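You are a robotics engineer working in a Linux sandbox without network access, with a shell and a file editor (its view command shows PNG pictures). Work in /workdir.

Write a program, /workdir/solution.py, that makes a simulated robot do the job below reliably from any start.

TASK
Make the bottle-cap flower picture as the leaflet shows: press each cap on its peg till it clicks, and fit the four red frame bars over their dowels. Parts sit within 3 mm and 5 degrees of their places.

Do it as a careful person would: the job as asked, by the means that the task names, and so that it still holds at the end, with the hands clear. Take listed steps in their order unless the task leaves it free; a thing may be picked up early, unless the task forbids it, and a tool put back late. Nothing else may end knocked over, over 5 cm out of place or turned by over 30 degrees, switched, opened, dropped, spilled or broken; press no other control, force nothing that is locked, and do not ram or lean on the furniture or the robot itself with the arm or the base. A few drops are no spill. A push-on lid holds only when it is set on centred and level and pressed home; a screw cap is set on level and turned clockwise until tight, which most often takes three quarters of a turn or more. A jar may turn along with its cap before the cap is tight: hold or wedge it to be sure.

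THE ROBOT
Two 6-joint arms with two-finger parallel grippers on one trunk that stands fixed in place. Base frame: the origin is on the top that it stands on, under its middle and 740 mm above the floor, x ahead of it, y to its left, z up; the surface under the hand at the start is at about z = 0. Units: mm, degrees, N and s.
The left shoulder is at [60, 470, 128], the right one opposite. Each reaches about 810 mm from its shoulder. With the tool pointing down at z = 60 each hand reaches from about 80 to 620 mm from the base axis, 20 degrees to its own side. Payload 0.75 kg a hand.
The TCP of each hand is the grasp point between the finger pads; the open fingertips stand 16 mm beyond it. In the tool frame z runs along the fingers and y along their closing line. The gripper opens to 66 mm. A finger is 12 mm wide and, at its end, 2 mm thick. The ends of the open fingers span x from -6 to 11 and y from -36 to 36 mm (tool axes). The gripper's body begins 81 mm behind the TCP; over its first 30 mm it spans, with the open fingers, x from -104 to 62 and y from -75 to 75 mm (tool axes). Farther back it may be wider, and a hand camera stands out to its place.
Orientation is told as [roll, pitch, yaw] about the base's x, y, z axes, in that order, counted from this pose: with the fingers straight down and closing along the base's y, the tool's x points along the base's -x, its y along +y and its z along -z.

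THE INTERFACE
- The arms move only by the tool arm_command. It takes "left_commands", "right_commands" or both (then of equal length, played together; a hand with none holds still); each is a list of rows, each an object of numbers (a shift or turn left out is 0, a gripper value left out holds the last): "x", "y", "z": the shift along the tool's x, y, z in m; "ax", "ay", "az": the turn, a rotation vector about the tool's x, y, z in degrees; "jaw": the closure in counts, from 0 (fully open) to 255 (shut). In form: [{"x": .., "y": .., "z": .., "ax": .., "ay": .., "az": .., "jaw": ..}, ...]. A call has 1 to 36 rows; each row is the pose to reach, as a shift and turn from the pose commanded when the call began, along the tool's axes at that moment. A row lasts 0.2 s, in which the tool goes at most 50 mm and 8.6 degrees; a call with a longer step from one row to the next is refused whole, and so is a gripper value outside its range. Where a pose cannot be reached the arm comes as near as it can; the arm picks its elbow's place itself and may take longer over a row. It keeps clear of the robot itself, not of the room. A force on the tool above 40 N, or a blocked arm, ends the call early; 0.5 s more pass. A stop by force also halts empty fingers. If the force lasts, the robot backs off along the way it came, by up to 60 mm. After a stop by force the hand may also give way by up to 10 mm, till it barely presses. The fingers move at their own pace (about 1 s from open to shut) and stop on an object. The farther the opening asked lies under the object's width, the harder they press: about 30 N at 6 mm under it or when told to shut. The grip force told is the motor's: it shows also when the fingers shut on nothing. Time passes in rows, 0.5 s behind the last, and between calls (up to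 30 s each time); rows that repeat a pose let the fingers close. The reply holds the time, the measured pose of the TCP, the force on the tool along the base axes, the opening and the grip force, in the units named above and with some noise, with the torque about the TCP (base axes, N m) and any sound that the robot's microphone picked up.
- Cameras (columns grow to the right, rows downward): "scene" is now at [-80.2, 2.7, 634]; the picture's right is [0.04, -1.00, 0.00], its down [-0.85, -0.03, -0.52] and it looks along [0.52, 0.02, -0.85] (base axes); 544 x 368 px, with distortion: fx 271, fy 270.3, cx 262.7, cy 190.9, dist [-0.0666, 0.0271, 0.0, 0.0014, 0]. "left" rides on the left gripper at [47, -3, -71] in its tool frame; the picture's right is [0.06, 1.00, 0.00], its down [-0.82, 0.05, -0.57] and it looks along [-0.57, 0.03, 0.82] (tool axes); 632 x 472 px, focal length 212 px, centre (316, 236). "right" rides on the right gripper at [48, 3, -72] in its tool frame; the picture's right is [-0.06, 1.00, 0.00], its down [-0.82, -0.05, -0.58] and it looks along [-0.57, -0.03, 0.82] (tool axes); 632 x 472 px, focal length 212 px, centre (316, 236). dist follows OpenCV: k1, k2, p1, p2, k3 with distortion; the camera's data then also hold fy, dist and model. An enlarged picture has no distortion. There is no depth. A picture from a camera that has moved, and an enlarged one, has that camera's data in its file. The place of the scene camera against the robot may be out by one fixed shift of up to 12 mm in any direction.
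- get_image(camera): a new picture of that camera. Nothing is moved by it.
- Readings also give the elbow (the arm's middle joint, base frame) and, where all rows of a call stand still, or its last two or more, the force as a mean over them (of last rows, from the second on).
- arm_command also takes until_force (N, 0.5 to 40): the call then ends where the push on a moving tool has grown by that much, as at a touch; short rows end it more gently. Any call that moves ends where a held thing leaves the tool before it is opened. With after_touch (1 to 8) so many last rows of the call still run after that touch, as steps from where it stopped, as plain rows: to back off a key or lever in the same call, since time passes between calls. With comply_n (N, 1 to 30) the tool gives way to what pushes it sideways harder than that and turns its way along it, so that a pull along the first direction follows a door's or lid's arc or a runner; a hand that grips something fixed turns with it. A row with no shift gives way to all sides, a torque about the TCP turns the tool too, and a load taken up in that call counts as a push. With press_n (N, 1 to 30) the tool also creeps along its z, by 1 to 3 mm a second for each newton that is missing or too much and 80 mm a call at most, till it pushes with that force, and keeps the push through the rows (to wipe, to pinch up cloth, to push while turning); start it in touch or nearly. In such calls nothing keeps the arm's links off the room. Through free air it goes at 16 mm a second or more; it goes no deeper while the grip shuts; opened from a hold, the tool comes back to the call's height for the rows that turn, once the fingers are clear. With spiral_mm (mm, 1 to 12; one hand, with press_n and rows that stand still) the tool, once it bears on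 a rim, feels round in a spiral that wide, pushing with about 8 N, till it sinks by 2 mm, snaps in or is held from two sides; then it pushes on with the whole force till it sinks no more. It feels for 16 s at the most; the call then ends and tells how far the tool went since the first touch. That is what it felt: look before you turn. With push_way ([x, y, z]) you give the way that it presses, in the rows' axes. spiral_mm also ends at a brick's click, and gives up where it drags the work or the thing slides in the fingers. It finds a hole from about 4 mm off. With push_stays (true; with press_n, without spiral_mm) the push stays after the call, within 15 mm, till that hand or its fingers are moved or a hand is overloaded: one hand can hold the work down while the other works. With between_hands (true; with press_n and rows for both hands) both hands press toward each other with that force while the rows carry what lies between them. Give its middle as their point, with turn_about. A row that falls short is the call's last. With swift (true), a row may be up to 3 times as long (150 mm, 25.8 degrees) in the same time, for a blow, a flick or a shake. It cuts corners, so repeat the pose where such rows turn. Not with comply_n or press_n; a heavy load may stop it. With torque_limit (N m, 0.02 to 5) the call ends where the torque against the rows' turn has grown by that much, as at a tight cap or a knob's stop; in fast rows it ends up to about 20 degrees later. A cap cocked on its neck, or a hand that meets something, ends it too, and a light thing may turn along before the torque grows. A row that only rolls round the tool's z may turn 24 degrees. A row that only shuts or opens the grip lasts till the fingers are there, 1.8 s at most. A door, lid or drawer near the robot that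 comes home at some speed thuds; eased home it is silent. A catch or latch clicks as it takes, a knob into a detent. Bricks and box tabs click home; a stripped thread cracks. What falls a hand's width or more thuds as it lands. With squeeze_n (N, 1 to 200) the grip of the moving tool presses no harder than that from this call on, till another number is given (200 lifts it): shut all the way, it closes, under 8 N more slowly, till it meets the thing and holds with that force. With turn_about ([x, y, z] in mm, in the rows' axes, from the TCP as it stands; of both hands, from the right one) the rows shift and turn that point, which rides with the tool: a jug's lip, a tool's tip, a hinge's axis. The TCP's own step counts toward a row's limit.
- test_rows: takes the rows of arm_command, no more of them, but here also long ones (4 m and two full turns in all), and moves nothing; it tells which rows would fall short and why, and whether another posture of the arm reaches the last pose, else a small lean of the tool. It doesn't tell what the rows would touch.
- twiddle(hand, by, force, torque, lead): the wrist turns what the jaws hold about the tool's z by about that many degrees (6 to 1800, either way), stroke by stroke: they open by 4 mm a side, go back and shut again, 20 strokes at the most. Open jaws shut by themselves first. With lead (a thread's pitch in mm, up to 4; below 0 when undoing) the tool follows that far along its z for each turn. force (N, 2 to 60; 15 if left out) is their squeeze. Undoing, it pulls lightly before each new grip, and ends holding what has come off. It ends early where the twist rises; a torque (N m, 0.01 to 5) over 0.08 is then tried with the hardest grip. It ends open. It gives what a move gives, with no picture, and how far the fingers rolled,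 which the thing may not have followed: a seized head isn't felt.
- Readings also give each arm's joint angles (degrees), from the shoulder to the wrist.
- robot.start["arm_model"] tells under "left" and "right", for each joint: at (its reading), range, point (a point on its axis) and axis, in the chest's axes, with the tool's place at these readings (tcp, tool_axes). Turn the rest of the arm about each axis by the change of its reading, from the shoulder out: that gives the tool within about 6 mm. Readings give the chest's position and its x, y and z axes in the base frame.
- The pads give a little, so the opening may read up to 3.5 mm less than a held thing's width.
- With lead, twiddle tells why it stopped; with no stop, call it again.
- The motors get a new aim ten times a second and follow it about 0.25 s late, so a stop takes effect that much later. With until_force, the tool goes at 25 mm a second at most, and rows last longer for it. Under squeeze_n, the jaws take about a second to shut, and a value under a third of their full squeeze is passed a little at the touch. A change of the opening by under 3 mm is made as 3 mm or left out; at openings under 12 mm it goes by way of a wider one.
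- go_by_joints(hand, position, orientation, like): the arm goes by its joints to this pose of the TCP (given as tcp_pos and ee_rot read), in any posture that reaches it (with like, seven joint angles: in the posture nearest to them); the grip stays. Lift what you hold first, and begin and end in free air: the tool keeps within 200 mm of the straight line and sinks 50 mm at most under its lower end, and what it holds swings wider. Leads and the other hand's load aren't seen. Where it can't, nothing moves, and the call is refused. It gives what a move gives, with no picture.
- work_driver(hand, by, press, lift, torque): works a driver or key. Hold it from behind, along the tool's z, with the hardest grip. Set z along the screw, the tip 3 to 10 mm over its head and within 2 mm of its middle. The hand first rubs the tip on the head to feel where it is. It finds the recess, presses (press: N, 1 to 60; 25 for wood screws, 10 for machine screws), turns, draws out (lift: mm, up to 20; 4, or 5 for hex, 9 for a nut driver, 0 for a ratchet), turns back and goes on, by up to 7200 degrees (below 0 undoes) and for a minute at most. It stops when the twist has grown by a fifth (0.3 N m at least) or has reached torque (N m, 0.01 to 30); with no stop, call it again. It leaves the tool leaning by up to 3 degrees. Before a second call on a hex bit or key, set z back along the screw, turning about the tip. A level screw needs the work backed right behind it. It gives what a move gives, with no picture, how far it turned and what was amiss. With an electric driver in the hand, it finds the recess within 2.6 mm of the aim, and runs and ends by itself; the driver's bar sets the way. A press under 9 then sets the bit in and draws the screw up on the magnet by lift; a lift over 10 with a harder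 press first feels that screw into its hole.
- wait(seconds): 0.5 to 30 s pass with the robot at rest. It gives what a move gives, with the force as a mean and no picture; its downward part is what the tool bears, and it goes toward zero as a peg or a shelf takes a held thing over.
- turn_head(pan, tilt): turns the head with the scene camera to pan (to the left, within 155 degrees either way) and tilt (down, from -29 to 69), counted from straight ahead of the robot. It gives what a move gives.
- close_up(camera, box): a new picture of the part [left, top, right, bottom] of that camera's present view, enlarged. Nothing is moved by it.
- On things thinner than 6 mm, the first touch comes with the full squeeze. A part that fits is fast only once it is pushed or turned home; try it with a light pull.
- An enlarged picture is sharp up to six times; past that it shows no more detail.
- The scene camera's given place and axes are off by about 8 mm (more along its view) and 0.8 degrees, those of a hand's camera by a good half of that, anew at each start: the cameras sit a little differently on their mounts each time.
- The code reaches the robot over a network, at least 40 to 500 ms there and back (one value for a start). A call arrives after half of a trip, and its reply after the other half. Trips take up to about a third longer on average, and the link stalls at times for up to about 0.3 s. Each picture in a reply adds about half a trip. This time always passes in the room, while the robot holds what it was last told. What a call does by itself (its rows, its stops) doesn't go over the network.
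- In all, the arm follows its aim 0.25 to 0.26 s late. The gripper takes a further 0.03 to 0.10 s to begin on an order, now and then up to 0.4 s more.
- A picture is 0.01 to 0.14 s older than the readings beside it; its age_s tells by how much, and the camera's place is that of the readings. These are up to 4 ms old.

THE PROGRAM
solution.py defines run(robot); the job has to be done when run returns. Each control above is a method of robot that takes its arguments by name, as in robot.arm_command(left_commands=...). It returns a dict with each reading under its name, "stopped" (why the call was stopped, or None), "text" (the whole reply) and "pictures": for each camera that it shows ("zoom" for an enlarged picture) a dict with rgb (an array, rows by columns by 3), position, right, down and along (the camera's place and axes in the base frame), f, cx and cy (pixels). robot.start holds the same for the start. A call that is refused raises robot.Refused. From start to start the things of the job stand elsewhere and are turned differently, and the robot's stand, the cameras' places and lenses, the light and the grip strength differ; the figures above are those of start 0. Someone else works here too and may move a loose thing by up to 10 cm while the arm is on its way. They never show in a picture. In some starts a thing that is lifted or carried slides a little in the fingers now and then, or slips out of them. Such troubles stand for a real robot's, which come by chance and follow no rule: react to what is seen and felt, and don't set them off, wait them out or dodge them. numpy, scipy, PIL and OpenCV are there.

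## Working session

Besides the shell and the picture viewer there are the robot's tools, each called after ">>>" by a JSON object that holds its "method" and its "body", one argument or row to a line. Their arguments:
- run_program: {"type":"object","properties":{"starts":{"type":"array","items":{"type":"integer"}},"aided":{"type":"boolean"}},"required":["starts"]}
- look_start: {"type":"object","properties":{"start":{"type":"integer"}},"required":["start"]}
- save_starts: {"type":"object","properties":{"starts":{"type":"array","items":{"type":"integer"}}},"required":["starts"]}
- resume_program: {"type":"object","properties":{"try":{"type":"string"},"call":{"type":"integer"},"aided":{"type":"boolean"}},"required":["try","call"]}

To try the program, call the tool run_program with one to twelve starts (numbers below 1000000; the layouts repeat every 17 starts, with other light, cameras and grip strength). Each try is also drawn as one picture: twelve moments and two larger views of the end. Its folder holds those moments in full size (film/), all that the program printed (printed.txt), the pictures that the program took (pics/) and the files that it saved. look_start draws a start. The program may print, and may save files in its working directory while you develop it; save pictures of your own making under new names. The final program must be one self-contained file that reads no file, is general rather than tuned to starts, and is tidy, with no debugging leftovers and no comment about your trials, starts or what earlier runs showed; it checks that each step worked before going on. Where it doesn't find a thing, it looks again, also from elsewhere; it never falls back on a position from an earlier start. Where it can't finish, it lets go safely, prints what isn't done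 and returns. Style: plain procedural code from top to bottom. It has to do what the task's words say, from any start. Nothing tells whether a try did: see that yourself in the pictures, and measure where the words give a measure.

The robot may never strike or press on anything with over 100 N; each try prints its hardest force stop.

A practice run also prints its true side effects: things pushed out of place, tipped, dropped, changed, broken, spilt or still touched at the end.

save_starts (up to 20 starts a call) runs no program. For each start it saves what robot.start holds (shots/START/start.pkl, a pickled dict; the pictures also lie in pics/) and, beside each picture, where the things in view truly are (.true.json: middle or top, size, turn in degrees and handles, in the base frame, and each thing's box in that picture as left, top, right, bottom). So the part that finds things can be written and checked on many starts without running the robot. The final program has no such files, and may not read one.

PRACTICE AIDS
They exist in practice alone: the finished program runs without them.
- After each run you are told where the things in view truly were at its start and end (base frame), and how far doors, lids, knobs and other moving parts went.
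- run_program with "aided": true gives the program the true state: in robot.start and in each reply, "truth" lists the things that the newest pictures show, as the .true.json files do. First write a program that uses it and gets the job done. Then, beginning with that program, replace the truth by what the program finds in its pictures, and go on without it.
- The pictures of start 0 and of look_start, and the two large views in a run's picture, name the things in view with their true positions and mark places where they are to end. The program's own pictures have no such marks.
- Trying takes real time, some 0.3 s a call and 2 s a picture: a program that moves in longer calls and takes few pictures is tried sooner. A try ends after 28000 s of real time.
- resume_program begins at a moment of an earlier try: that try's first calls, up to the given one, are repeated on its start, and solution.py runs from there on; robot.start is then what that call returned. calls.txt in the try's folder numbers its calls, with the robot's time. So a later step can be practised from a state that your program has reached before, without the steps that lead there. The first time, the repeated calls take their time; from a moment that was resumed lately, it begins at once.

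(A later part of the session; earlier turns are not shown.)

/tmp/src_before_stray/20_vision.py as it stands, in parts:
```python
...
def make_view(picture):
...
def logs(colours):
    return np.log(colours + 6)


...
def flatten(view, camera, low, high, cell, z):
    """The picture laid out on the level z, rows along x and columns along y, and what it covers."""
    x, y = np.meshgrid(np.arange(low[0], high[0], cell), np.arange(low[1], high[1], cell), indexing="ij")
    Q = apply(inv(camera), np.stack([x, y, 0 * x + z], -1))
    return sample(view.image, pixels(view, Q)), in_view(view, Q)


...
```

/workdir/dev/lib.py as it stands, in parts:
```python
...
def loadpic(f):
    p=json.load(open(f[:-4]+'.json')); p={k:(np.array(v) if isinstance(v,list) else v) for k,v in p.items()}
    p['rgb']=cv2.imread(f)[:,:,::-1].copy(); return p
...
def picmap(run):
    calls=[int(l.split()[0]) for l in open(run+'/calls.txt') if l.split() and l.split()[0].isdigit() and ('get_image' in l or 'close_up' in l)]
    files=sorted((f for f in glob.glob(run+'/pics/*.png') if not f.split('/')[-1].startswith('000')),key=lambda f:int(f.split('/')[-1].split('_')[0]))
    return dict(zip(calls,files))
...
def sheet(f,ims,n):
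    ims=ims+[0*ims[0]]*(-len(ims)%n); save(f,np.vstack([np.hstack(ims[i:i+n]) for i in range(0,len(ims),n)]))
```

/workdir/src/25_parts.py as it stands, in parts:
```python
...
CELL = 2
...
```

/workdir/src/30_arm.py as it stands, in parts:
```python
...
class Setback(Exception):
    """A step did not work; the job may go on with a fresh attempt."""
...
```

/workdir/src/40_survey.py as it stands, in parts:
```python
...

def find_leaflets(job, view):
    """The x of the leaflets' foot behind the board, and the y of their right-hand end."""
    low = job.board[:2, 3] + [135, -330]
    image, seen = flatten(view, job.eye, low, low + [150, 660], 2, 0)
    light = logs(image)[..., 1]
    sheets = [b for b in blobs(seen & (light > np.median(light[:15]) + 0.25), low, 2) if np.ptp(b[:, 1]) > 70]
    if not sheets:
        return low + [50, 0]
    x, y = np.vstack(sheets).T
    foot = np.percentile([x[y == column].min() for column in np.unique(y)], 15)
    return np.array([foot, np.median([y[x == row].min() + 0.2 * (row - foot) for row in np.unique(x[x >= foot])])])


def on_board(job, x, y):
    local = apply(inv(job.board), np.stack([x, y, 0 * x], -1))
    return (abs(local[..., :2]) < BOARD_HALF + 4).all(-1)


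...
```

>>> {"method": "run_program", "body": {
  "starts": [17,18,19,20,21,24,25,26,28,29,31,33]
}}

```text
start 17: the program ran to its end; ended at 2788 s after 1490 calls; force stops 0; side effects: roll leaflet was pushed out of place; easel leaflet was pushed out of place; picture: runs/022_start17/film.png
truly, at the start (base frame, mm): long frame bar middle [376.0, 196.0, 7.0], turned -1.0 degrees; long frame bar middle [320.0, -280.0, 7.0], turned -1.0 degrees; short frame bar middle [417.0, 378.0, 7.0], turned 97.0 degrees; short frame bar middle [400.0, -327.0, 7.0], turned -3.0 degrees; yellow bottle cap middle [407.0, -430.0, 7.0], turned -97.0 degrees; yellow bottle cap middle [506.0, 290.0, 7.0], turned -109.0 degrees; violet bottle cap middle [318.0, -427.0, 7.0], turned -2.0 degrees; violet bottle cap middle [222.0, 270.0, 7.0], turned 40.0 degrees; violet bottle cap middle [285.0, 250.0, 7.0], turned -93.0 degrees; violet bottle cap middle [340.0, -499.0, 7.0], turned -58.0 degrees; violet bottle cap middle [117.0, -327.0, 7.0], turned 17.0 degrees; white bottle cap middle [475.0, -222.0, 7.0], turned -1.0 degrees; white bottle cap middle [625.0, -354.0, 7.0], turned 30.0 degrees; white bottle cap middle [344.0, 310.0, 7.0], turned -132.0 degrees; white bottle cap middle [474.0, 479.0, 7.0], turned -78.0 degrees; white bottle cap middle [506.0, 77.0, 7.0], turned 180.0 degrees
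truly, at the end (base frame, mm): long frame bar middle [238.0, -16.0, 22.0], turned -90.0 degrees; long frame bar middle [450.0, -15.0, 22.0], turned 90.0 degrees; short frame bar middle [343.0, 135.0, 22.0], turned -180.0 degrees; short frame bar middle [345.0, -166.0, 22.0], turned 0.0 degrees; yellow bottle cap middle [374.0, 59.0, 22.0], turned -29.0 degrees; yellow bottle cap middle [506.0, 290.0, 7.0], turned -109.0 degrees; violet bottle cap middle [348.0, 31.0, 22.0], turned 22.0 degrees; violet bottle cap middle [392.0, 25.0, 22.0], turned 23.0 degrees; violet bottle cap middle [411.0, 65.0, 22.0], turned -50.0 degrees; violet bottle cap middle [379.0, 96.0, 22.0], turned 30.0 degrees; violet bottle cap middle [303.0, -128.0, 22.0], turned 8.0 degrees; white bottle cap middle [416.0, -74.0, 22.0], turned -9.0 degrees; white bottle cap middle [384.0, -105.0, 22.0], turned 23.0 degrees; white bottle cap middle [344.0, -84.0, 22.0], turned -158.0 degrees; white bottle cap middle [396.0, -34.0, 22.0], turned -163.0 degrees; white bottle cap middle [506.0, 77.0, 7.0], turned 180.0 degrees
No yellow part lies ready.
No yellow part lies ready.
No yellow part lies ready.
No yellow part lies ready.
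No yellow part lies ready.
504 Setback: the white part would not go on
522 Setback: the white part is not where it lay
573 Setback: the white part is not where it lay
619 Setback: the white part is not where it lay
667 Setback: the white part is not where it lay
No white part lies ready.
675 Setback: the stray white part cannot be reached
No white part lies ready.
678 Setback: the stray white part cannot be reached
681 Setback: no white part is within reach
684 Setback: the stray white part cannot be reached
No white part lies ready.
689 Setback: the white part is not where it lay
No white part lies ready.
699 Setback: the white part is not where it lay
No white part lies ready.
709 Setback: the white part is not where it lay
717 Setback: no white part is within reach
722 Setback: the white part is not where it lay
No white part lies ready.
732 Setback: the white part is not where it lay
No white part lies ready.
742 Setback: the white part is not where it lay
750 Setback: no white part is within reach
755 Setback: the white part is not where it lay
No yellow part lies ready.
965 Setback: the white part is not where it lay
No yellow part lies ready.
993 Setback: the white part is not where it lay
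No yellow part lies ready.
1021 Setback: the white part is not where it lay
No yellow part lies ready.
1049 Setback: the white part is not where it lay
No yellow part lies ready.
1077 Setback: the white part is not where it lay
1103 Setback: no white part is within reach
No white part lies ready.
1172 Setback: the white part is not where it lay
No white part lies ready.
1200 Setback: the white part is not where it lay
No white part lies ready.
1228 Setback: the white part is not where it lay
No white part lies ready.
1256 Setback: the white part is not where it lay
No white part lies ready.
No yellow part lies ready.
1306 Setback: the white part is not where it lay
No yellow part lies ready.
No yellow part lies ready.
1352 Setback: the white part is not where it lay
No yellow part lies ready.
No yellow part lies ready.
No white part lies ready.
No white part lies ready.
No white part lies ready.
No white part lies ready.
No white part lies ready.
Not done: the yellow cap at (34, -52) on the board.
Not done: the white cap at (-40, 8) on the board.
cpu 336

start 18: the program ran to its end; ended at 1259 s after 710 calls; force stops 0; side effects: none; picture: runs/022_start18/film.png
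truly, at the start (base frame, mm): long frame bar middle [350.0, 185.0, 7.0], turned -2.0 degrees; long frame bar middle [389.0, -233.0, 7.0], turned 1.0 degrees; short frame bar middle [371.0, 323.0, 7.0], turned -177.0 degrees; short frame bar middle [387.0, -315.0, 7.0], turned -12.0 degrees; yellow bottle cap middle [182.0, -197.0, 7.0], turned 154.0 degrees; yellow bottle cap middle [290.0, 272.0, 7.0], turned 174.0 degrees; violet bottle cap middle [573.0, -307.0, 7.0], turned -73.0 degrees; violet bottle cap middle [322.0, 376.0, 7.0], turned -133.0 degrees; violet bottle cap middle [232.0, 273.0, 7.0], turned 115.0 degrees; violet bottle cap middle [300.0, -477.0, 7.0], turned -133.0 degrees; violet bottle cap middle [602.0, -397.0, 7.0], turned 87.0 degrees; white bottle cap middle [368.0, -452.0, 7.0], turned -60.0 degrees; white bottle cap middle [447.0, -470.0, 7.0], turned 75.0 degrees; white bottle cap middle [491.0, 438.0, 7.0], turned -95.0 degrees; white bottle cap middle [372.0, 240.0, 7.0], turned -32.0 degrees; white bottle cap middle [472.0, 254.0, 7.0], turned -126.0 degrees
truly, at the end (base frame, mm): long frame bar middle [238.0, -14.0, 22.0], turned -90.0 degrees; long frame bar middle [450.0, -14.0, 22.0], turned 90.0 degrees; short frame bar middle [344.0, 137.0, 22.0], turned 180.0 degrees; short frame bar middle [344.0, -165.0, 22.0], turned 0.0 degrees; yellow bottle cap middle [378.0, -66.0, 22.0], turned 137.0 degrees; yellow bottle cap middle [374.0, 60.0, 22.0], turned 170.0 degrees; violet bottle cap middle [379.0, 97.0, 22.0], turned -48.0 degrees; violet bottle cap middle [411.0, 66.0, 22.0], turned -138.0 degrees; violet bottle cap middle [392.0, 26.0, 22.0], turned 90.0 degrees; violet bottle cap middle [348.0, 32.0, 22.0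], turned -94.0 degrees; violet bottle cap middle [340.0, 76.0, 22.0], turned -160.0 degrees; white bottle cap middle [383.0, -104.0, 22.0], turned 14.0 degrees; white bottle cap middle [416.0, -73.0, 22.0], turned 98.0 degrees; white bottle cap middle [304.0, -6.0, 22.0], turned -72.0 degrees; white bottle cap middle [396.0, -33.0, 22.0], turned -84.0 degrees; white bottle cap middle [344.0, -83.0, 22.0], turned -119.0 degrees
238 Setback: the fingers did not close on the violet part
The picture is finished.
cpu 18

start 19: the program ran to its end; ended at 1257 s after 737 calls; force stops 0; side effects: none; picture: runs/022_start19/film.png
truly, at the start (base frame, mm): long frame bar middle [314.0, 245.0, 7.0], turned 4.0 degrees; long frame bar middle [261.0, -160.0, 7.0], turned -180.0 degrees; short frame bar middle [316.0, 306.0, 7.0], turned -3.0 degrees; short frame bar middle [229.0, -209.0, 7.0], turned 3.0 degrees; yellow bottle cap middle [231.0, -270.0, 7.0], turned 74.0 degrees; yellow bottle cap middle [298.0, 377.0, 7.0], turned 88.0 degrees; violet bottle cap middle [493.0, -225.0, 7.0], turned 117.0 degrees; violet bottle cap middle [462.0, 342.0, 7.0], turned -106.0 degrees; violet bottle cap middle [394.0, 404.0, 7.0], turned 59.0 degrees; violet bottle cap middle [166.0, -356.0, 7.0], turned -28.0 degrees; violet bottle cap middle [189.0, -451.0, 7.0], turned 96.0 degrees; white bottle cap middle [417.0, -448.0, 7.0], turned 146.0 degrees; white bottle cap middle [466.0, -152.0, 7.0], turned 22.0 degrees; white bottle cap middle [180.0, 362.0, 7.0], turned 95.0 degrees; white bottle cap middle [332.0, 436.0, 7.0], turned -88.0 degrees; white bottle cap middle [241.0, 441.0, 7.0], turned -28.0 degrees
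truly, at the end (base frame, mm): long frame bar middle [400.0, 34.0, 22.0], turned -90.0 degrees; long frame bar middle [188.0, 35.0, 22.0], turned -90.0 degrees; short frame bar middle [294.0, 186.0, 22.0], turned 0.0 degrees; short frame bar middle [293.0, -117.0, 22.0], turned 0.0 degrees; yellow bottle cap middle [327.0, -17.0, 22.0], turned 105.0 degrees; yellow bottle cap middle [324.0, 109.0, 22.0], turned 60.0 degrees; violet bottle cap middle [290.0, 125.0, 22.0], turned 128.0 degrees; violet bottle cap middle [342.0, 75.0, 22.0], turned -88.0 degrees; violet bottle cap middle [361.0, 115.0, 22.0], turned 40.0 degrees; violet bottle cap middle [329.0, 146.0, 22.0], turned -90.0 degrees; violet bottle cap middle [251.0, -77.0, 22.0], turned 145.0 degrees; white bottle cap middle [365.0, -24.0, 22.0], turned 164.0 degrees; white bottle cap middle [333.0, -55.0, 22.0], turned -6.0 degrees; white bottle cap middle [254.0, 43.0, 22.0], turned 74.0 degrees; white bottle cap middle [293.0, -34.0, 22.0], turned -90.0 degrees; white bottle cap middle [301.0, 10.0, 22.0], turned -86.0 degrees
The picture is finished.
cpu 17

start 20: the program ran to its end; ended at 1355 s after 903 calls; force stops 0; side effects: none; picture: runs/022_start20/film.png
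truly, at the start (base frame, mm): long frame bar middle [389.0, 253.0, 7.0], turned -1.0 degrees; long frame bar middle [382.0, -181.0, 7.0], turned -3.0 degrees; short frame bar middle [301.0, 329.0, 7.0], turned -7.0 degrees; short frame bar middle [492.0, -301.0, 7.0], turned 170.0 degrees; yellow bottle cap middle [199.0, -271.0, 7.0], turned -150.0 degrees; yellow bottle cap middle [354.0, 503.0, 7.0], turned -69.0 degrees; violet bottle cap middle [191.0, -457.0, 7.0], turned -71.0 degrees; violet bottle cap middle [476.0, 344.0, 7.0], turned -164.0 degrees; violet bottle cap middle [391.0, 400.0, 7.0], turned 70.0 degrees; violet bottle cap middle [550.0, -386.0, 7.0], turned 142.0 degrees; violet bottle cap middle [400.0, -234.0, 7.0], turned 78.0 degrees; white bottle cap middle [343.0, -316.0, 7.0], turned 76.0 degrees; white bottle cap middle [373.0, -491.0, 7.0], turned 61.0 degrees; white bottle cap middle [466.0, 507.0, 7.0], turned 131.0 degrees; white bottle cap middle [509.0, 188.0, 7.0], turned 123.0 degrees; white bottle cap middle [440.0, 560.0, 7.0], turned 177.0 degrees
truly, at the end (base frame, mm): long frame bar middle [451.0, 35.0, 22.0], turned -90.0 degrees; long frame bar middle [238.0, 35.0, 22.0], turned 90.0 degrees; short frame bar middle [344.0, 186.0, 22.0], turned 0.0 degrees; short frame bar middle [345.0, -116.0, 22.0], turned -180.0 degrees; yellow bottle cap middle [379.0, -17.0, 22.0], turned -145.0 degrees; yellow bottle cap middle [374.0, 109.0, 22.0], turned -128.0 degrees; violet bottle cap middle [303.0, -77.0, 22.0], turned 2.0 degrees; violet bottle cap middle [392.0, 76.0, 22.0], turned -160.0 degrees; violet bottle cap middle [412.0, 116.0, 22.0], turned 54.0 degrees; violet bottle cap middle [380.0, 147.0, 22.0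], turned -53.0 degrees; violet bottle cap middle [348.0, 82.0, 22.0], turned 104.0 degrees; white bottle cap middle [416.0, -23.0, 22.0], turned 71.0 degrees; white bottle cap middle [384.0, -54.0, 22.0], turned -162.0 degrees; white bottle cap middle [345.0, -34.0, 22.0], turned 100.0 degrees; white bottle cap middle [305.0, 43.0, 22.0], turned 150.0 degrees; white bottle cap middle [397.0, 17.0, 22.0], turned 47.0 degrees
Not done: the short bar at (0, 151) on the board.
cpu 33

start 21: the program ran to its end; ended at 1262 s after 685 calls; force stops 0; side effects: none; picture: runs/022_start21/film.png
truly, at the start (base frame, mm): long frame bar middle [389.0, 203.0, 7.0], turned -1.0 degrees; long frame bar middle [366.0, -216.0, 7.0], turned 6.0 degrees; short frame bar middle [356.0, 249.0, 7.0], turned 1.0 degrees; short frame bar middle [231.0, -313.0, 7.0], turned 175.0 degrees; yellow bottle cap middle [199.0, -370.0, 7.0], turned 119.0 degrees; yellow bottle cap middle [337.0, 435.0, 7.0], turned 58.0 degrees; violet bottle cap middle [514.0, -380.0, 7.0], turned 44.0 degrees; violet bottle cap middle [455.0, 308.0, 7.0], turned 94.0 degrees; violet bottle cap middle [425.0, 463.0, 7.0], turned 93.0 degrees; violet bottle cap middle [370.0, -468.0, 7.0], turned 167.0 degrees; violet bottle cap middle [448.0, -450.0, 7.0], turned 6.0 degrees; white bottle cap middle [455.0, -298.0, 7.0], turned 8.0 degrees; white bottle cap middle [445.0, -514.0, 7.0], turned -117.0 degrees; white bottle cap middle [228.0, 305.0, 7.0], turned -63.0 degrees; white bottle cap middle [406.0, 380.0, 7.0], turned 132.0 degrees; white bottle cap middle [509.0, 286.0, 7.0], turned -1.0 degrees
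truly, at the end (base frame, mm): long frame bar middle [237.0, -17.0, 22.0], turned -90.0 degrees; long frame bar middle [449.0, -15.0, 22.0], turned 90.0 degrees; short frame bar middle [342.0, 135.0, 22.0], turned 0.0 degrees; short frame bar middle [345.0, -167.0, 22.0], turned -180.0 degrees; yellow bottle cap middle [378.0, -68.0, 22.0], turned -175.0 degrees; yellow bottle cap middle [373.0, 58.0, 22.0], turned 12.0 degrees; violet bottle cap middle [339.0, 75.0, 22.0], turned 40.0 degrees; violet bottle cap middle [410.0, 65.0, 22.0], turned 90.0 degrees; violet bottle cap middle [391.0, 25.0, 22.0], turned 26.0 degrees; violet bottle cap middle [347.0, 31.0, 22.0], turned -157.0 degrees; violet bottle cap middle [378.0, 96.0, 22.0], turned 61.0 degrees; white bottle cap middle [415.0, -74.0, 22.0], turned 12.0 degrees; white bottle cap middle [383.0, -105.0, 22.0], turned -48.0 degrees; white bottle cap middle [351.0, -41.0, 22.0], turned -78.0 degrees; white bottle cap middle [344.0, -85.0, 22.0], turned 120.0 degrees; white bottle cap middle [395.0, -34.0, 22.0], turned -65.0 degrees
The picture is finished.
cpu 16

start 24: the program ran to its end; ended at 1131 s after 718 calls; force stops 0; side effects: none; picture: runs/022_start24/film.png
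truly, at the start (base frame, mm): long frame bar middle [150.0, 193.0, 7.0], turned -2.0 degrees; long frame bar middle [226.0, -226.0, 7.0], turned -4.0 degrees; short frame bar middle [159.0, 268.0, 7.0], turned -3.0 degrees; short frame bar middle [236.0, -373.0, 7.0], turned 69.0 degrees; yellow bottle cap middle [66.0, -293.0, 7.0], turned -172.0 degrees; yellow bottle cap middle [248.0, 512.0, 7.0], turned 12.0 degrees; violet bottle cap middle [465.0, -386.0, 7.0], turned -73.0 degrees; violet bottle cap middle [230.0, 313.0, 7.0], turned -6.0 degrees; violet bottle cap middle [299.0, 249.0, 7.0], turned 107.0 degrees; violet bottle cap middle [412.0, -168.0, 7.0], turned 115.0 degrees; violet bottle cap middle [482.0, -300.0, 7.0], turned 13.0 degrees; white bottle cap middle [307.0, -520.0, 7.0], turned 74.0 degrees; white bottle cap middle [399.0, -329.0, 7.0], turned -19.0 degrees; white bottle cap middle [282.0, 403.0, 7.0], turned -124.0 degrees; white bottle cap middle [108.0, 326.0, 7.0], turned 175.0 degrees; white bottle cap middle [394.0, 276.0, 7.0], turned 78.0 degrees
truly, at the end (base frame, mm): long frame bar middle [137.0, -16.0, 22.0], turned -89.0 degrees; long frame bar middle [349.0, -13.0, 22.0], turned 90.0 degrees; short frame bar middle [242.0, 136.0, 22.0], turned 1.0 degrees; short frame bar middle [245.0, -166.0, 22.0], turned 0.0 degrees; yellow bottle cap middle [277.0, -66.0, 22.0], turned -175.0 degrees; yellow bottle cap middle [272.0, 60.0, 22.0], turned -108.0 degrees; violet bottle cap middle [238.0, 76.0, 22.0], turned 35.0 degrees; violet bottle cap middle [290.0, 26.0, 22.0], turned -27.0 degrees; violet bottle cap middle [310.0, 67.0, 22.0], turned 122.0 degrees; violet bottle cap middle [202.0, -127.0, 22.0], turned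 98.0 degrees; violet bottle cap middle [277.0, 97.0, 22.0], turned 30.0 degrees; white bottle cap middle [283.0, -104.0, 22.0], turned -135.0 degrees; white bottle cap middle [315.0, -73.0, 22.0], turned -21.0 degrees; white bottle cap middle [251.0, -39.0, 22.0], turned 177.0 degrees; white bottle cap middle [203.0, -7.0, 22.0], turned 166.0 degrees; white bottle cap middle [243.0, -83.0, 22.0], turned 82.0 degrees
The picture is finished.
cpu 18

start 25: the program ran to its end; ended at 1160 s after 692 calls; force stops 0; side effects: none; picture: runs/022_start25/film.png
truly, at the start (base frame, mm): long frame bar middle [375.0, 206.0, 7.0], turned -1.0 degrees; long frame bar middle [352.0, -213.0, 7.0], turned -5.0 degrees; short frame bar middle [367.0, 254.0, 7.0], turned -6.0 degrees; short frame bar middle [265.0, -288.0, 7.0], turned 175.0 degrees; yellow bottle cap middle [478.0, -314.0, 7.0], turned 88.0 degrees; yellow bottle cap middle [371.0, 434.0, 7.0], turned 6.0 degrees; violet bottle cap middle [599.0, -375.0, 7.0], turned 48.0 degrees; violet bottle cap middle [391.0, 322.0, 7.0], turned -20.0 degrees; violet bottle cap middle [503.0, 376.0, 7.0], turned 45.0 degrees; violet bottle cap middle [204.0, -490.0, 7.0], turned -153.0 degrees; violet bottle cap middle [398.0, -456.0, 7.0], turned -75.0 degrees; white bottle cap middle [143.0, -56.0, 7.0], turned -48.0 degrees; white bottle cap middle [310.0, -374.0, 7.0], turned 132.0 degrees; white bottle cap middle [494.0, 276.0, 7.0], turned -92.0 degrees; white bottle cap middle [317.0, 460.0, 7.0], turned -52.0 degrees; white bottle cap middle [308.0, 405.0, 7.0], turned 112.0 degrees
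truly, at the end (base frame, mm): long frame bar middle [236.0, -15.0, 22.0], turned -90.0 degrees; long frame bar middle [448.0, -15.0, 22.0], turned 90.0 degrees; short frame bar middle [343.0, 136.0, 22.0], turned 0.0 degrees; short frame bar middle [342.0, -166.0, 22.0], turned 180.0 degrees; yellow bottle cap middle [376.0, -67.0, 22.0], turned 121.0 degrees; yellow bottle cap middle [373.0, 59.0, 22.0], turned -38.0 degrees; violet bottle cap middle [339.0, 76.0, 22.0], turned 66.0 degrees; violet bottle cap middle [410.0, 65.0, 22.0], turned -19.0 degrees; violet bottle cap middle [390.0, 25.0, 22.0], turned 60.0 degrees; violet bottle cap middle [300.0, -127.0, 22.0], turned -90.0 degrees; violet bottle cap middle [346.0, 32.0, 22.0], turned -5.0 degrees; white bottle cap middle [381.0, -105.0, 22.0], turned -51.0 degrees; white bottle cap middle [413.0, -74.0, 22.0], turned 134.0 degrees; white bottle cap middle [342.0, -84.0, 22.0], turned -70.0 degrees; white bottle cap middle [394.0, -34.0, 22.0], turned -165.0 degrees; white bottle cap middle [350.0, -40.0, 22.0], turned 71.0 degrees
192 Setback: the violet part is not where it lay
The picture is finished.
cpu 17

start 26: the program ran to its end; ended at 1222 s after 684 calls; force stops 0; side effects: none; picture: runs/022_start26/film.png
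truly, at the start (base frame, mm): long frame bar middle [344.0, 246.0, 7.0], turned -3.0 degrees; long frame bar middle [296.0, -186.0, 7.0], turned -178.0 degrees; short frame bar middle [386.0, 485.0, 7.0], turned 29.0 degrees; short frame bar middle [298.0, -318.0, 7.0], turned 106.0 degrees; yellow bottle cap middle [93.0, 17.0, 7.0], turned -48.0 degrees; yellow bottle cap middle [372.0, 360.0, 7.0], turned 19.0 degrees; violet bottle cap middle [413.0, -287.0, 7.0], turned -120.0 degrees; violet bottle cap middle [303.0, 307.0, 7.0], turned 49.0 degrees; violet bottle cap middle [444.0, 366.0, 7.0], turned -26.0 degrees; violet bottle cap middle [193.0, -277.0, 7.0], turned -24.0 degrees; white bottle cap middle [256.0, -462.0, 7.0], turned -58.0 degrees; white bottle cap middle [399.0, -389.0, 7.0], turned 149.0 degrees; white bottle cap middle [292.0, 381.0, 7.0], turned 101.0 degrees; white bottle cap middle [230.0, 531.0, 7.0], turned -62.0 degrees; white bottle cap middle [445.0, 167.0, 7.0], turned -83.0 degrees; white bottle cap middle [178.0, 369.0, 7.0], turned 24.0 degrees
truly, at the end (base frame, mm): long frame bar middle [396.0, 33.0, 22.0], turned -90.0 degrees; long frame bar middle [184.0, 33.0, 22.0], turned -90.0 degrees; short frame bar middle [290.0, 184.0, 22.0], turned 0.0 degrees; short frame bar middle [289.0, -118.0, 22.0], turned 0.0 degrees; yellow bottle cap middle [324.0, -19.0, 22.0], turned -114.0 degrees; yellow bottle cap middle [320.0, 107.0, 22.0], turned -46.0 degrees; violet bottle cap middle [338.0, 73.0, 22.0], turned -62.0 degrees; violet bottle cap middle [358.0, 113.0, 22.0], turned 60.0 degrees; violet bottle cap middle [286.0, 123.0, 22.0], turned -84.0 degrees; violet bottle cap middle [325.0, 144.0, 22.0], turned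 97.0 degrees; violet bottle cap middle [248.0, -79.0, 22.0], turned -15.0 degrees; white bottle cap middle [329.0, -57.0, 22.0], turned 24.0 degrees; white bottle cap middle [361.0, -26.0, 22.0], turned 162.0 degrees; white bottle cap middle [289.0, -36.0, 22.0], turned 104.0 degrees; white bottle cap middle [297.0, 8.0, 22.0], turned -155.0 degrees; white bottle cap middle [250.0, 41.0, 22.0], turned -144.0 degrees
The picture is finished.
cpu 17

start 28: the program ran to its end; ended at 1042 s after 671 calls; force stops 0; side effects: none; picture: runs/022_start28/film.png
truly, at the start (base frame, mm): long frame bar middle [315.0, 141.0, 7.0], turned -7.0 degrees; long frame bar middle [339.0, -283.0, 7.0], turned 1.0 degrees; short frame bar middle [286.0, 203.0, 7.0], turned -2.0 degrees; short frame bar middle [436.0, -548.0, 7.0], turned 30.0 degrees; yellow bottle cap middle [442.0, -421.0, 7.0], turned 176.0 degrees; yellow bottle cap middle [350.0, 387.0, 7.0], turned -1.0 degrees; violet bottle cap middle [244.0, -392.0, 7.0], turned 36.0 degrees; violet bottle cap middle [363.0, 264.0, 7.0], turned -146.0 degrees; violet bottle cap middle [249.0, 248.0, 7.0], turned 164.0 degrees; violet bottle cap middle [189.0, -420.0, 7.0], turned 2.0 degrees; violet bottle cap middle [477.0, -359.0, 7.0], turned -93.0 degrees; white bottle cap middle [177.0, -338.0, 7.0], turned 70.0 degrees; white bottle cap middle [451.0, -138.0, 7.0], turned -70.0 degrees; white bottle cap middle [223.0, 402.0, 7.0], turned -62.0 degrees; white bottle cap middle [161.0, 263.0, 7.0], turned -90.0 degrees; white bottle cap middle [333.0, 331.0, 7.0], turned -81.0 degrees
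truly, at the end (base frame, mm): long frame bar middle [187.0, -66.0, 22.0], turned -90.0 degrees; long frame bar middle [399.0, -66.0, 22.0], turned 90.0 degrees; short frame bar middle [294.0, 85.0, 22.0], turned 0.0 degrees; short frame bar middle [293.0, -217.0, 22.0], turned 0.0 degrees; yellow bottle cap middle [327.0, -118.0, 22.0], turned -142.0 degrees; yellow bottle cap middle [324.0, 8.0, 22.0], turned -64.0 degrees; violet bottle cap middle [297.0, -20.0, 22.0], turned 51.0 degrees; violet bottle cap middle [361.0, 14.0, 22.0], turned -140.0 degrees; violet bottle cap middle [290.0, 24.0, 22.0], turned 177.0 degrees; violet bottle cap middle [251.0, -178.0, 22.0], turned 39.0 degrees; violet bottle cap middle [329.0, 45.0, 22.0], turned -71.0 degrees; white bottle cap middle [333.0, -156.0, 22.0], turned 88.0 degrees; white bottle cap middle [365.0, -125.0, 22.0], turned -134.0 degrees; white bottle cap middle [254.0, -58.0, 22.0], turned -107.0 degrees; white bottle cap middle [345.0, -85.0, 22.0], turned -52.0 degrees; white bottle cap middle [293.0, -135.0, 22.0], turned -51.0 degrees
629 Setback: no short part is within reach
The picture is finished.
cpu 22

start 29: the program ran to its end; ended at 1013 s after 677 calls; force stops 0; side effects: none; picture: runs/022_start29/film.png
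truly, at the start (base frame, mm): long frame bar middle [389.0, 203.0, 7.0], turned -1.0 degrees; long frame bar middle [358.0, -242.0, 7.0], turned 1.0 degrees; short frame bar middle [320.0, 298.0, 7.0], turned 3.0 degrees; short frame bar middle [386.0, -283.0, 7.0], turned 3.0 degrees; yellow bottle cap middle [653.0, -324.0, 7.0], turned -102.0 degrees; yellow bottle cap middle [361.0, 378.0, 7.0], turned 29.0 degrees; violet bottle cap middle [176.0, -330.0, 7.0], turned 84.0 degrees; violet bottle cap middle [307.0, 348.0, 7.0], turned 20.0 degrees; violet bottle cap middle [319.0, 453.0, 7.0], turned 71.0 degrees; violet bottle cap middle [167.0, -122.0, 7.0], turned 65.0 degrees; violet bottle cap middle [442.0, -409.0, 7.0], turned 75.0 degrees; white bottle cap middle [546.0, -296.0, 7.0], turned -10.0 degrees; white bottle cap middle [562.0, -404.0, 7.0], turned 50.0 degrees; white bottle cap middle [477.0, 366.0, 7.0], turned -118.0 degrees; white bottle cap middle [254.0, 453.0, 7.0], turned 44.0 degrees; white bottle cap middle [504.0, 126.0, 7.0], turned 162.0 degrees
truly, at the end (base frame, mm): long frame bar middle [237.0, -15.0, 22.0], turned -90.0 degrees; long frame bar middle [450.0, -14.0, 22.0], turned 90.0 degrees; short frame bar middle [343.0, 136.0, 22.0], turned 0.0 degrees; short frame bar middle [345.0, -165.0, 22.0], turned 0.0 degrees; yellow bottle cap middle [378.0, -66.0, 22.0], turned -55.0 degrees; yellow bottle cap middle [373.0, 60.0, 22.0], turned 2.0 degrees; violet bottle cap middle [302.0, -127.0, 22.0], turned 90.0 degrees; violet bottle cap middle [391.0, 26.0, 22.0], turned -20.0 degrees; violet bottle cap middle [410.0, 66.0, 22.0], turned 46.0 degrees; violet bottle cap middle [339.0, 76.0, 22.0], turned 82.0 degrees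; violet bottle cap middle [378.0, 97.0, 22.0], turned 118.0 degrees; white bottle cap middle [383.0, -104.0, 22.0], turned 103.0 degrees; white bottle cap middle [415.0, -73.0, 22.0], turned 68.0 degrees; white bottle cap middle [351.0, -39.0, 22.0], turned -173.0 degrees; white bottle cap middle [303.0, -7.0, 22.0], turned -14.0 degrees; white bottle cap middle [344.0, -83.0, 22.0], turned 176.0 degrees
The picture is finished.
cpu 16

start 31: the program ran to its end; ended at 1113 s after 749 calls; force stops 0; side effects: none; picture: runs/022_start31/film.png
truly, at the start (base frame, mm): long frame bar middle [282.0, 194.0, 7.0], turned -2.0 degrees; long frame bar middle [359.0, -211.0, 7.0], turned 4.0 degrees; short frame bar middle [375.0, 236.0, 7.0], turned -1.0 degrees; short frame bar middle [285.0, -258.0, 7.0], turned -1.0 degrees; yellow bottle cap middle [388.0, -337.0, 7.0], turned -85.0 degrees; yellow bottle cap middle [407.0, 282.0, 7.0], turned 78.0 degrees; violet bottle cap middle [512.0, -37.0, 7.0], turned -112.0 degrees; violet bottle cap middle [339.0, 358.0, 7.0], turned 125.0 degrees; violet bottle cap middle [216.0, 259.0, 7.0], turned -108.0 degrees; violet bottle cap middle [516.0, -376.0, 7.0], turned 41.0 degrees; violet bottle cap middle [193.0, -351.0, 7.0], turned -84.0 degrees; white bottle cap middle [373.0, -506.0, 7.0], turned 13.0 degrees; white bottle cap middle [324.0, -380.0, 7.0], turned 101.0 degrees; white bottle cap middle [257.0, 429.0, 7.0], turned -115.0 degrees; white bottle cap middle [481.0, 362.0, 7.0], turned 128.0 degrees; white bottle cap middle [391.0, 479.0, 7.0], turned 177.0 degrees
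truly, at the end (base frame, mm): long frame bar middle [237.0, -16.0, 22.0], turned -90.0 degrees; long frame bar middle [449.0, -15.0, 22.0], turned 90.0 degrees; short frame bar middle [343.0, 135.0, 22.0], turned 0.0 degrees; short frame bar middle [344.0, -167.0, 22.0], turned 0.0 degrees; yellow bottle cap middle [378.0, -68.0, 22.0], turned -65.0 degrees; yellow bottle cap middle [373.0, 58.0, 22.0], turned 82.0 degrees; violet bottle cap middle [339.0, 75.0, 22.0], turned -143.0 degrees; violet bottle cap middle [410.0, 65.0, 22.0], turned 115.0 degrees; violet bottle cap middle [391.0, 25.0, 22.0], turned -123.0 degrees; violet bottle cap middle [347.0, 31.0, 22.0], turned 60.0 degrees; violet bottle cap middle [302.0, -128.0, 22.0], turned -65.0 degrees; white bottle cap middle [383.0, -105.0, 22.0], turned 93.0 degrees; white bottle cap middle [415.0, -74.0, 22.0], turned 107.0 degrees; white bottle cap middle [303.0, -8.0, 22.0], turned -159.0 degrees; white bottle cap middle [343.0, -84.0, 22.0], turned 112.0 degrees; white bottle cap middle [395.0, -34.0, 22.0], turned 72.0 degrees
The picture is finished.
cpu 17

start 33: the program ran to its end; ended at 1317 s after 729 calls; force stops 0; side effects: none; picture: runs/022_start33/film.png
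truly, at the start (base frame, mm): long frame bar middle [382.0, 192.0, 7.0], turned 2.0 degrees; long frame bar middle [392.0, -261.0, 7.0], turned -3.0 degrees; short frame bar middle [322.0, 248.0, 7.0], turned 176.0 degrees; short frame bar middle [286.0, -442.0, 7.0], turned -86.0 degrees; yellow bottle cap middle [419.0, -363.0, 7.0], turned -73.0 degrees; yellow bottle cap middle [219.0, 310.0, 7.0], turned 118.0 degrees; violet bottle cap middle [498.0, 2.0, 7.0], turned 2.0 degrees; violet bottle cap middle [434.0, 499.0, 7.0], turned 46.0 degrees; violet bottle cap middle [261.0, 370.0, 7.0], turned 128.0 degrees; violet bottle cap middle [177.0, -136.0, 7.0], turned -82.0 degrees; violet bottle cap middle [502.0, -157.0, 7.0], turned -56.0 degrees; white bottle cap middle [365.0, -325.0, 7.0], turned 102.0 degrees; white bottle cap middle [468.0, -418.0, 7.0], turned -124.0 degrees; white bottle cap middle [476.0, 271.0, 7.0], turned -37.0 degrees; white bottle cap middle [374.0, 379.0, 7.0], turned -114.0 degrees; white bottle cap middle [244.0, 431.0, 7.0], turned -60.0 degrees
truly, at the end (base frame, mm): long frame bar middle [237.0, -15.0, 22.0], turned -90.0 degrees; long frame bar middle [449.0, -14.0, 22.0], turned 90.0 degrees; short frame bar middle [343.0, 136.0, 22.0], turned -180.0 degrees; short frame bar middle [344.0, -165.0, 22.0], turned 180.0 degrees; yellow bottle cap middle [377.0, -66.0, 22.0], turned -36.0 degrees; yellow bottle cap middle [373.0, 60.0, 22.0], turned 56.0 degrees; violet bottle cap middle [378.0, 97.0, 22.0], turned -21.0 degrees; violet bottle cap middle [391.0, 26.0, 22.0], turned -34.0 degrees; violet bottle cap middle [410.0, 66.0, 22.0], turned 128.0 degrees; violet bottle cap middle [338.0, 76.0, 22.0], turned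 -63.0 degrees; violet bottle cap middle [301.0, -127.0, 22.0], turned -87.0 degrees; white bottle cap middle [383.0, -104.0, 22.0], turned 145.0 degrees; white bottle cap middle [415.0, -73.0, 22.0], turned -107.0 degrees; white bottle cap middle [395.0, -33.0, 22.0], turned -91.0 degrees; white bottle cap middle [351.0, -39.0, 22.0], turned -159.0 degrees; white bottle cap middle [303.0, -7.0, 22.0], turned -105.0 degrees
48 Setback: the yellow part is not where it lay
The picture is finished.
cpu 18
```

```bash
cd /workdir && cat > dev/c15.py <<'E'
exec(open('/workdir/dev/lib.py').read())
ims=[]
for run in sys.argv[1:]:
    run='runs/'+run
    PM=picmap(run); L=pickle.load(open(run+'/log.pkl','rb')); B,eye=L[0][-2:]
    job=SimpleNamespace(board=B,eye=eye)
    view=make_view(loadpic(PM[6]))
    lf=find_leaflets(job,view); print(run,lf,lf-B[:2,3])
    low = job.board[:2, 3] + [100, -330]
    image, seen = flatten(view, job.eye, low, low + [220, 660], 1, 0)
    im=np.ascontiguousarray(np.clip(image*seen[...,None],0,255).astype(np.uint8))
    p=(lf-low).astype(int); cv2.line(im,(int(p[1]),int(p[0])),(660,int(p[0])),(255,0,0),1)
    ims.append(im[::-1,::-1])
sheet('v/a.png',ims,2)
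E
python3 dev/c15.py 022_start17 012_start0; grep -E "parts|PLAN|SETB|FETCH| plan" runs/022_start17/trace.txt | head -60 | cut -c1-150 | awk 'NR<4 || NR>26'
```

```text
runs/022_start17 [485.181 -28.499] [135.   -5.2]
runs/012_start0 [ 557.027 -231.319] [ 209.  -212.4]
[8] parts [1, 6, 4, 2, 2] [] missing [1, 0, 2, 0, 0]
[46] PLAN yellow 0 5.52 5.52
[46]  plan right False [414.42 -437.78 0.0 0.0 0.0 4.19] [-2.65 0.0 20.77 0.0 160.01 0.0] [379.93 50.8 15.0 0.0 0.0 72.2]
[143] parts [0, 7, 5, 2, 2] [] missing [1, -1, 1, 0, 0]
[146] parts [0, 7, 5, 2, 2] [] missing [1, -1, 1, 0, 0]
[148] parts [0, 7, 5, 2, 2] [] missing [1, -1, 1, 0, 0]
[150] parts [0, 7, 5, 2, 2] [] missing [1, -1, 1, 0, 0]
[152] parts [0, 7, 5, 2, 2] [] missing [1, -1, 1, 0, 0]
[155] parts [0, 7, 5, 2, 2] [] missing [1, -1, 1, 0, 0]
[157] parts [0, 7, 5, 2, 2] [] missing [1, -1, 1, 0, 0]
[159] parts [0, 7, 5, 2, 2] [] missing [1, -1, 1, 0, 0]
[161] parts [0, 7, 5, 2, 2] [] missing [1, -1, 1, 0, 0]
[164] parts [0, 7, 5, 2, 2] [] missing [1, -1, 1, 0, 0]
[166] parts [0, 7, 5, 2, 2] [] missing [1, -1, 1, 0, 0]
[168] parts [0, 7, 5, 2, 2] [] missing [1, -1, 1, 0, 0]
[170] parts [0, 7, 5, 2, 2] [] missing [1, -1, 1, 0, 0]
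[173] parts [0, 7, 5, 2, 2] [] missing [1, -1, 1, 0, 0]
[175] parts [0, 7, 5, 2, 2] [] missing [1, -1, 1, 0, 0]
[177] parts [0, 7, 5, 2, 2] [] missing [1, -1, 1, 0, 0]
[179] parts [0, 7, 5, 2, 2] [] missing [1, -1, 1, 0, 0]
[180] PLAN violet 1 2.82 2.82
[180]  plan left False [291.12 240.59 0.0 0.0 0.0 -42.44] [3.0 0.0 19.0 0.0 180.01 0.0] [418.03 58.09 15.0 0.0 0.0 0.22]
[219] PLAN violet 2 3.53 3.53
[219]  plan left False [227.68 260.63 0.0 0.0 0.0 -54.43] [0.18 0.0 20.15 0.0 170.01 0.0] [398.12 17.52 15.0 0.0 0.0 -71.76]
[250] PLAN violet 3 3.35 3.35
[250]  plan right False [326.01 -435.05 0.0 0.0 0.0 12.6] [0.18 0.0 20.15 0.0 170.01 0.0] [353.6 23.26 15.0 0.0 0.0 36.24]
[285] PLAN violet 4 7.0 7.0
[285]  plan right False [538.45 -450.23 0.0 0.0 0.0 -0.36] [-5.4 0.0 20.86 0.0 150.01 0.0] [346.25 67.72 15.0 0.0 0.0 12.29]
[317] PLAN violet 5 7.02 7.02
[317]  plan right False [347.96 -506.58 0.0 0.0 0.0 -38.67] [-5.4 0.0 20.86 0.0 150.01 0.0] [385.97 88.76 15.0 0.0 0.0 48.42]
[353] PLAN white 7 2.24 2.24
[353]  plan right False [482.03 -229.34 0.0 0.0 0.0 32.23] [3.0 0.0 19.0 0.0 180.01 0.0] [422.85 -81.2 15.0 0.0 0.0 24.33]
[388] PLAN white 8 3.41 3.41
[388]  plan right False [631.33 -360.99 0.0 0.0 0.0 12.93] [0.18 0.0 20.15 0.0 170.01 0.0] [390.33 -112.45 15.0 0.0 0.0 72.24]
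[504] SETBACK the white part would not go on
[520] parts [0, 1, 5, 2, 2] [('white', [553.0, -83.0])] missing [1, 0, 0, 0, 0]
[520] FETCH white 10.26
```

View /workdir/v/a.png

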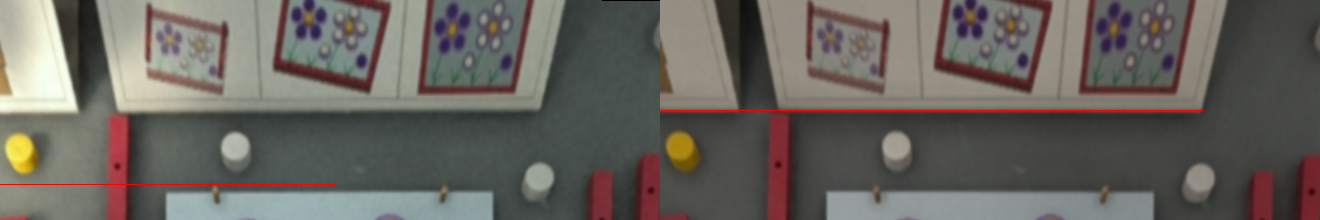

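```bash
cd /workdir && python3 - <<'E'
s=open('src/40_survey.py').read()
i,j=s.index('def find_leaflets'),s.index('def on_board')
s=s[:i]+'''def find_leaflets(job, view):
    """The x of the leaflets' foot behind the board, and the y of their right-hand end."""
    low = job.board[:2, 3] + [135, -330]
    image, seen = flatten(view, job.eye, low, low + [150, 660], CELL, 0)
    light = logs(image)[..., 1]
    step = np.where(seen[4:] & seen[:-4], light[4:] - light[:-4], 0).clip(0, 0.7)
    votes = (step > 0.35).mean(1)
    if votes.max() < 0.3:
        raise Setback("the leaflets are not in sight")
    first = np.argmax(votes > 0.6 * votes.max())
    row = first + step[first:first + 5].sum(1).argmax()
    edge = (step[max(row - 1, 0):row + 2].max(0) > 0.35).astype(np.uint8)
    edge = cv2.morphologyEx(edge[None], cv2.MORPH_OPEN, np.ones((1, 21)))[0]
    return low + CELL * np.array([row + 2, edge.argmax()])


'''+s[j:]
open('src/40_survey.py','w').write(s)
E
cat > dev/c16.py <<'E'
exec(open('/workdir/dev/lib.py').read())
for run in sorted(glob.glob('runs/01[234]_*')+glob.glob('runs/02[1-9]_*')+glob.glob('runs/0[3-9]?_*'),key=lambda r:int(r.split('start')[1])%17):
    try: PM=picmap(run); L=pickle.load(open(run+'/log.pkl','rb')); B,eye=L[0][-2:]
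    except Exception: continue
    job=SimpleNamespace(board=B,eye=eye)
    lf=find_leaflets(job,make_view(loadpic(PM[6]))); n=int(run.split('start')[1]); print(f'{n%17}/{n}',(lf-B[:2,3]).round().astype(int).tolist(),end='; ')
E
python3 dev/c16.py; echo; awk '/^\[388\] PLAN/{p=1} /^\[504\]/{p=0} p' runs/022_start17/trace.txt | cut -c1-150 | sed 's/-0\.0 /0 /g; s/ 0\.0 / 0 /g' | head -60
```

```text
0/0 [209, -212]; 0/17 [207, -210]; 1/1 [213, -240]; 1/18 [213, -242]; 2/2 [209, -214]; 2/19 [209, -214]; 3/3 [209, -212]; 3/20 [209, -210]; 4/4 [209, -216]; 4/21 [209, -210]; 5/5 [207, -102]; 5/22 [209, -196]; 6/6 [209, -212]; 6/23 [209, -214]; 7/7 [207, -208]; 7/24 [209, -212]; 8/8 [209, -212]; 8/25 [209, -212]; 9/9 [187, -252]; 9/26 [189, -254]; 10/10 [213, -190]; 11/11 [207, -210]; 11/28 [207, -210]; 12/12 [199, -220]; 12/29 [199, -218]; 13/13 [209, -210]; 14/14 [209, -212]; 14/31 [209, -206]; 15/15 [211, -192]; 16/16 [209, -210]; 16/33 [209, -208]; 
[388] PLAN white 8 3.41 3.41
[388]  plan right False [631.33 -360.99 0 0.0 0 12.93] [0.18 0 20.15 0 170.01 0.0] [390.33 -112.45 15.0 0 0.0 72.24]
[390] locate white [1.0] [1.16 0 0.02 0 0.0 0.0]
[393] locate white [1.0] [0.27 -0.03 0.03 0 0 -0.0]
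[396] table True 1.09 0.05 [4.6 0 9.3]
[396] locate white [1.0] [0 -0.02 0 0.0 0 -0.0]
[397] take white right miss 0.57 [-0.47 -0.31 0.33 0.04 0.17 -0.05]
[399] width 26.4
[403] load [0.97] [-0.13 -0.02 1.0 0 0 0.0]
[403] board 0.45 259 [-0.19 -0.45 0 -0.07 -0.04 -0.02]
[411] settled 0.39 10.75
[412]   lower 8.0 [1.44 -0.77 8.93] [-6.0 -6.4 3.0]
[413]   lower 6.0 [-0.7 0.55 5.66] [2.0 0.2 2.1]
[414]   lower 3.0 [-0.53 0.39 2.86] [2.1 1.2 2.5]
[415]   lower 0 [-0.19 0.1 1.65] [0.5 0.7 5.9]
[416]   press 8 [-0.06 0.13 1.27] [-4.1 -4.4 9.5] 
[417]   press 12 [0.1 0.07 1.17] [-1.8 -1.8 16.1] 
[418]   press 15 [0.1 0.07 1.17] [-1.3 -1.0 17.6] 
[419]   press 19 [0.1 0.07 1.17] [-1.7 -0.9 19.8] 
[420]   press 23 [-0.03 -0.18 1.17] [-2.1 -2.1 23.4] 
[421]   press 27 [-0.03 -0.18 1.17] [-3.8 -3.0 25.3] 
[424] load [0.94] [-0.06 0.02 0.14 0 0 0.0]
[424] board 0.44 254 [0.2 0.21 -0.13 -0.01 -0.07 -0.08]
[428] settled 0.25 10.99
[429]   lower 8.0 [-0.53 -0.25 7.2] [0.2 1.5 2.4]
[430]   lower 6.0 [-0.33 0.03 4.5] [0.5 0 2.3]
[431]   lower 3.0 [-0.46 -0.05 2.99] [1.5 1.7 -0.1]
[432]   lower 0 [-0.18 -0.21 1.78] [0.4 -0.1 6.3]
[433]   press 8 [-0.11 -0.15 1.59] [-2.7 -3.4 9.5] 
[434]   press 12 [-0.11 -0.12 1.49] [-3.7 -2.0 15.4] 
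[435]   press 15 [-0.11 -0.12 1.49] [-3.3 -4.4 18.5] 
[436]   press 19 [-0.11 -0.12 1.49] [-1.2 -1.3 20.6] 
[437]   press 23 [-0.11 -0.12 1.39] [-3.3 -3.0 24.1] 
[438]   press 27 [-0.16 -0.18 1.41] [-5.4 -4.7 25.1] 
[441] load [0.94] [-0.04 0 0.04 0 0 0.0]
[441] board 0.43 248 [-0.43 -0.19 -0.05 0.03 -0.07 0.09]
[449] settled 1.26 12.09
[450]   lower 8.0 [-0.6 -0.64 8.2] [-2.7 0.5 4.7]
[451]   lower 6.0 [-0.96 -0.1 4.63] [-5.5 -6.6 1.1]
[452]   lower 3.0 [-1.27 0.1 2.12] [1.1 -1.3 3.8]
[453]   lower 0 [-1.09 -0.06 2.01] [-6.8 -8.9 3.9]
[454]   press 8 [-1.21 -0.09 1.72] [1.7 -0.4 12.4] 
[455]   press 12 [-1.18 -0.09 1.71] [0.2 0.4 15.3] 
[456]   press 15 [-1.18 -0.09 1.61] [-1.3 -1.0 17.7] 
[457]   press 19 [-1.18 -0.09 1.61] [-1.2 -1.9 20.4] 
[458]   press 23 [-1.18 -0.09 1.61] [-2.3 -4.1 23.3] 
[459]   press 27 [-1.18 -0.19 1.42] [-4.5 -4.7 24.6] 
[461] load [0.94] [-0.02 0 0.02 0 0 0.0]
[461] board 0.44 251 [0.15 0.23 0.1 -0.02 -0.07 -0.03]
[464] settled 0.18 11.2
[465]   lower 8.0 [1.27 -0.7 8.88] [-1.7 -0.2 1.5]
[466]   lower 6.0 [0.37 0.35 5.7] [-0.2 -1.7 0.9]
[467]   lower 3.0 [0.51 0.04 2.1] [-0.3 1.6 2.6]
[468]   lower 0 [1.0 -0.25 1.59] [-1.2 -2.8 5.7]
[469]   press 8 [0.54 0.07 1.6] [-1.7 -1.0 7.3] 
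[470]   press 12 [0.61 0.04 1.51] [-2.9 -2.4 12.1] 
[471]   press 15 [0.61 0.04 1.41] [-2.3 -1.9 16.7] 
[472]   press 19 [0.64 0.07 1.41] [-0.7 0 20.8] 
[473]   press 23 [0.64 0.07 1.41] [0.8 1.1 24.8] 
[474]   press 27 [0.64 0.07 1.41] [-1.0 -1.5 23.1] 
```

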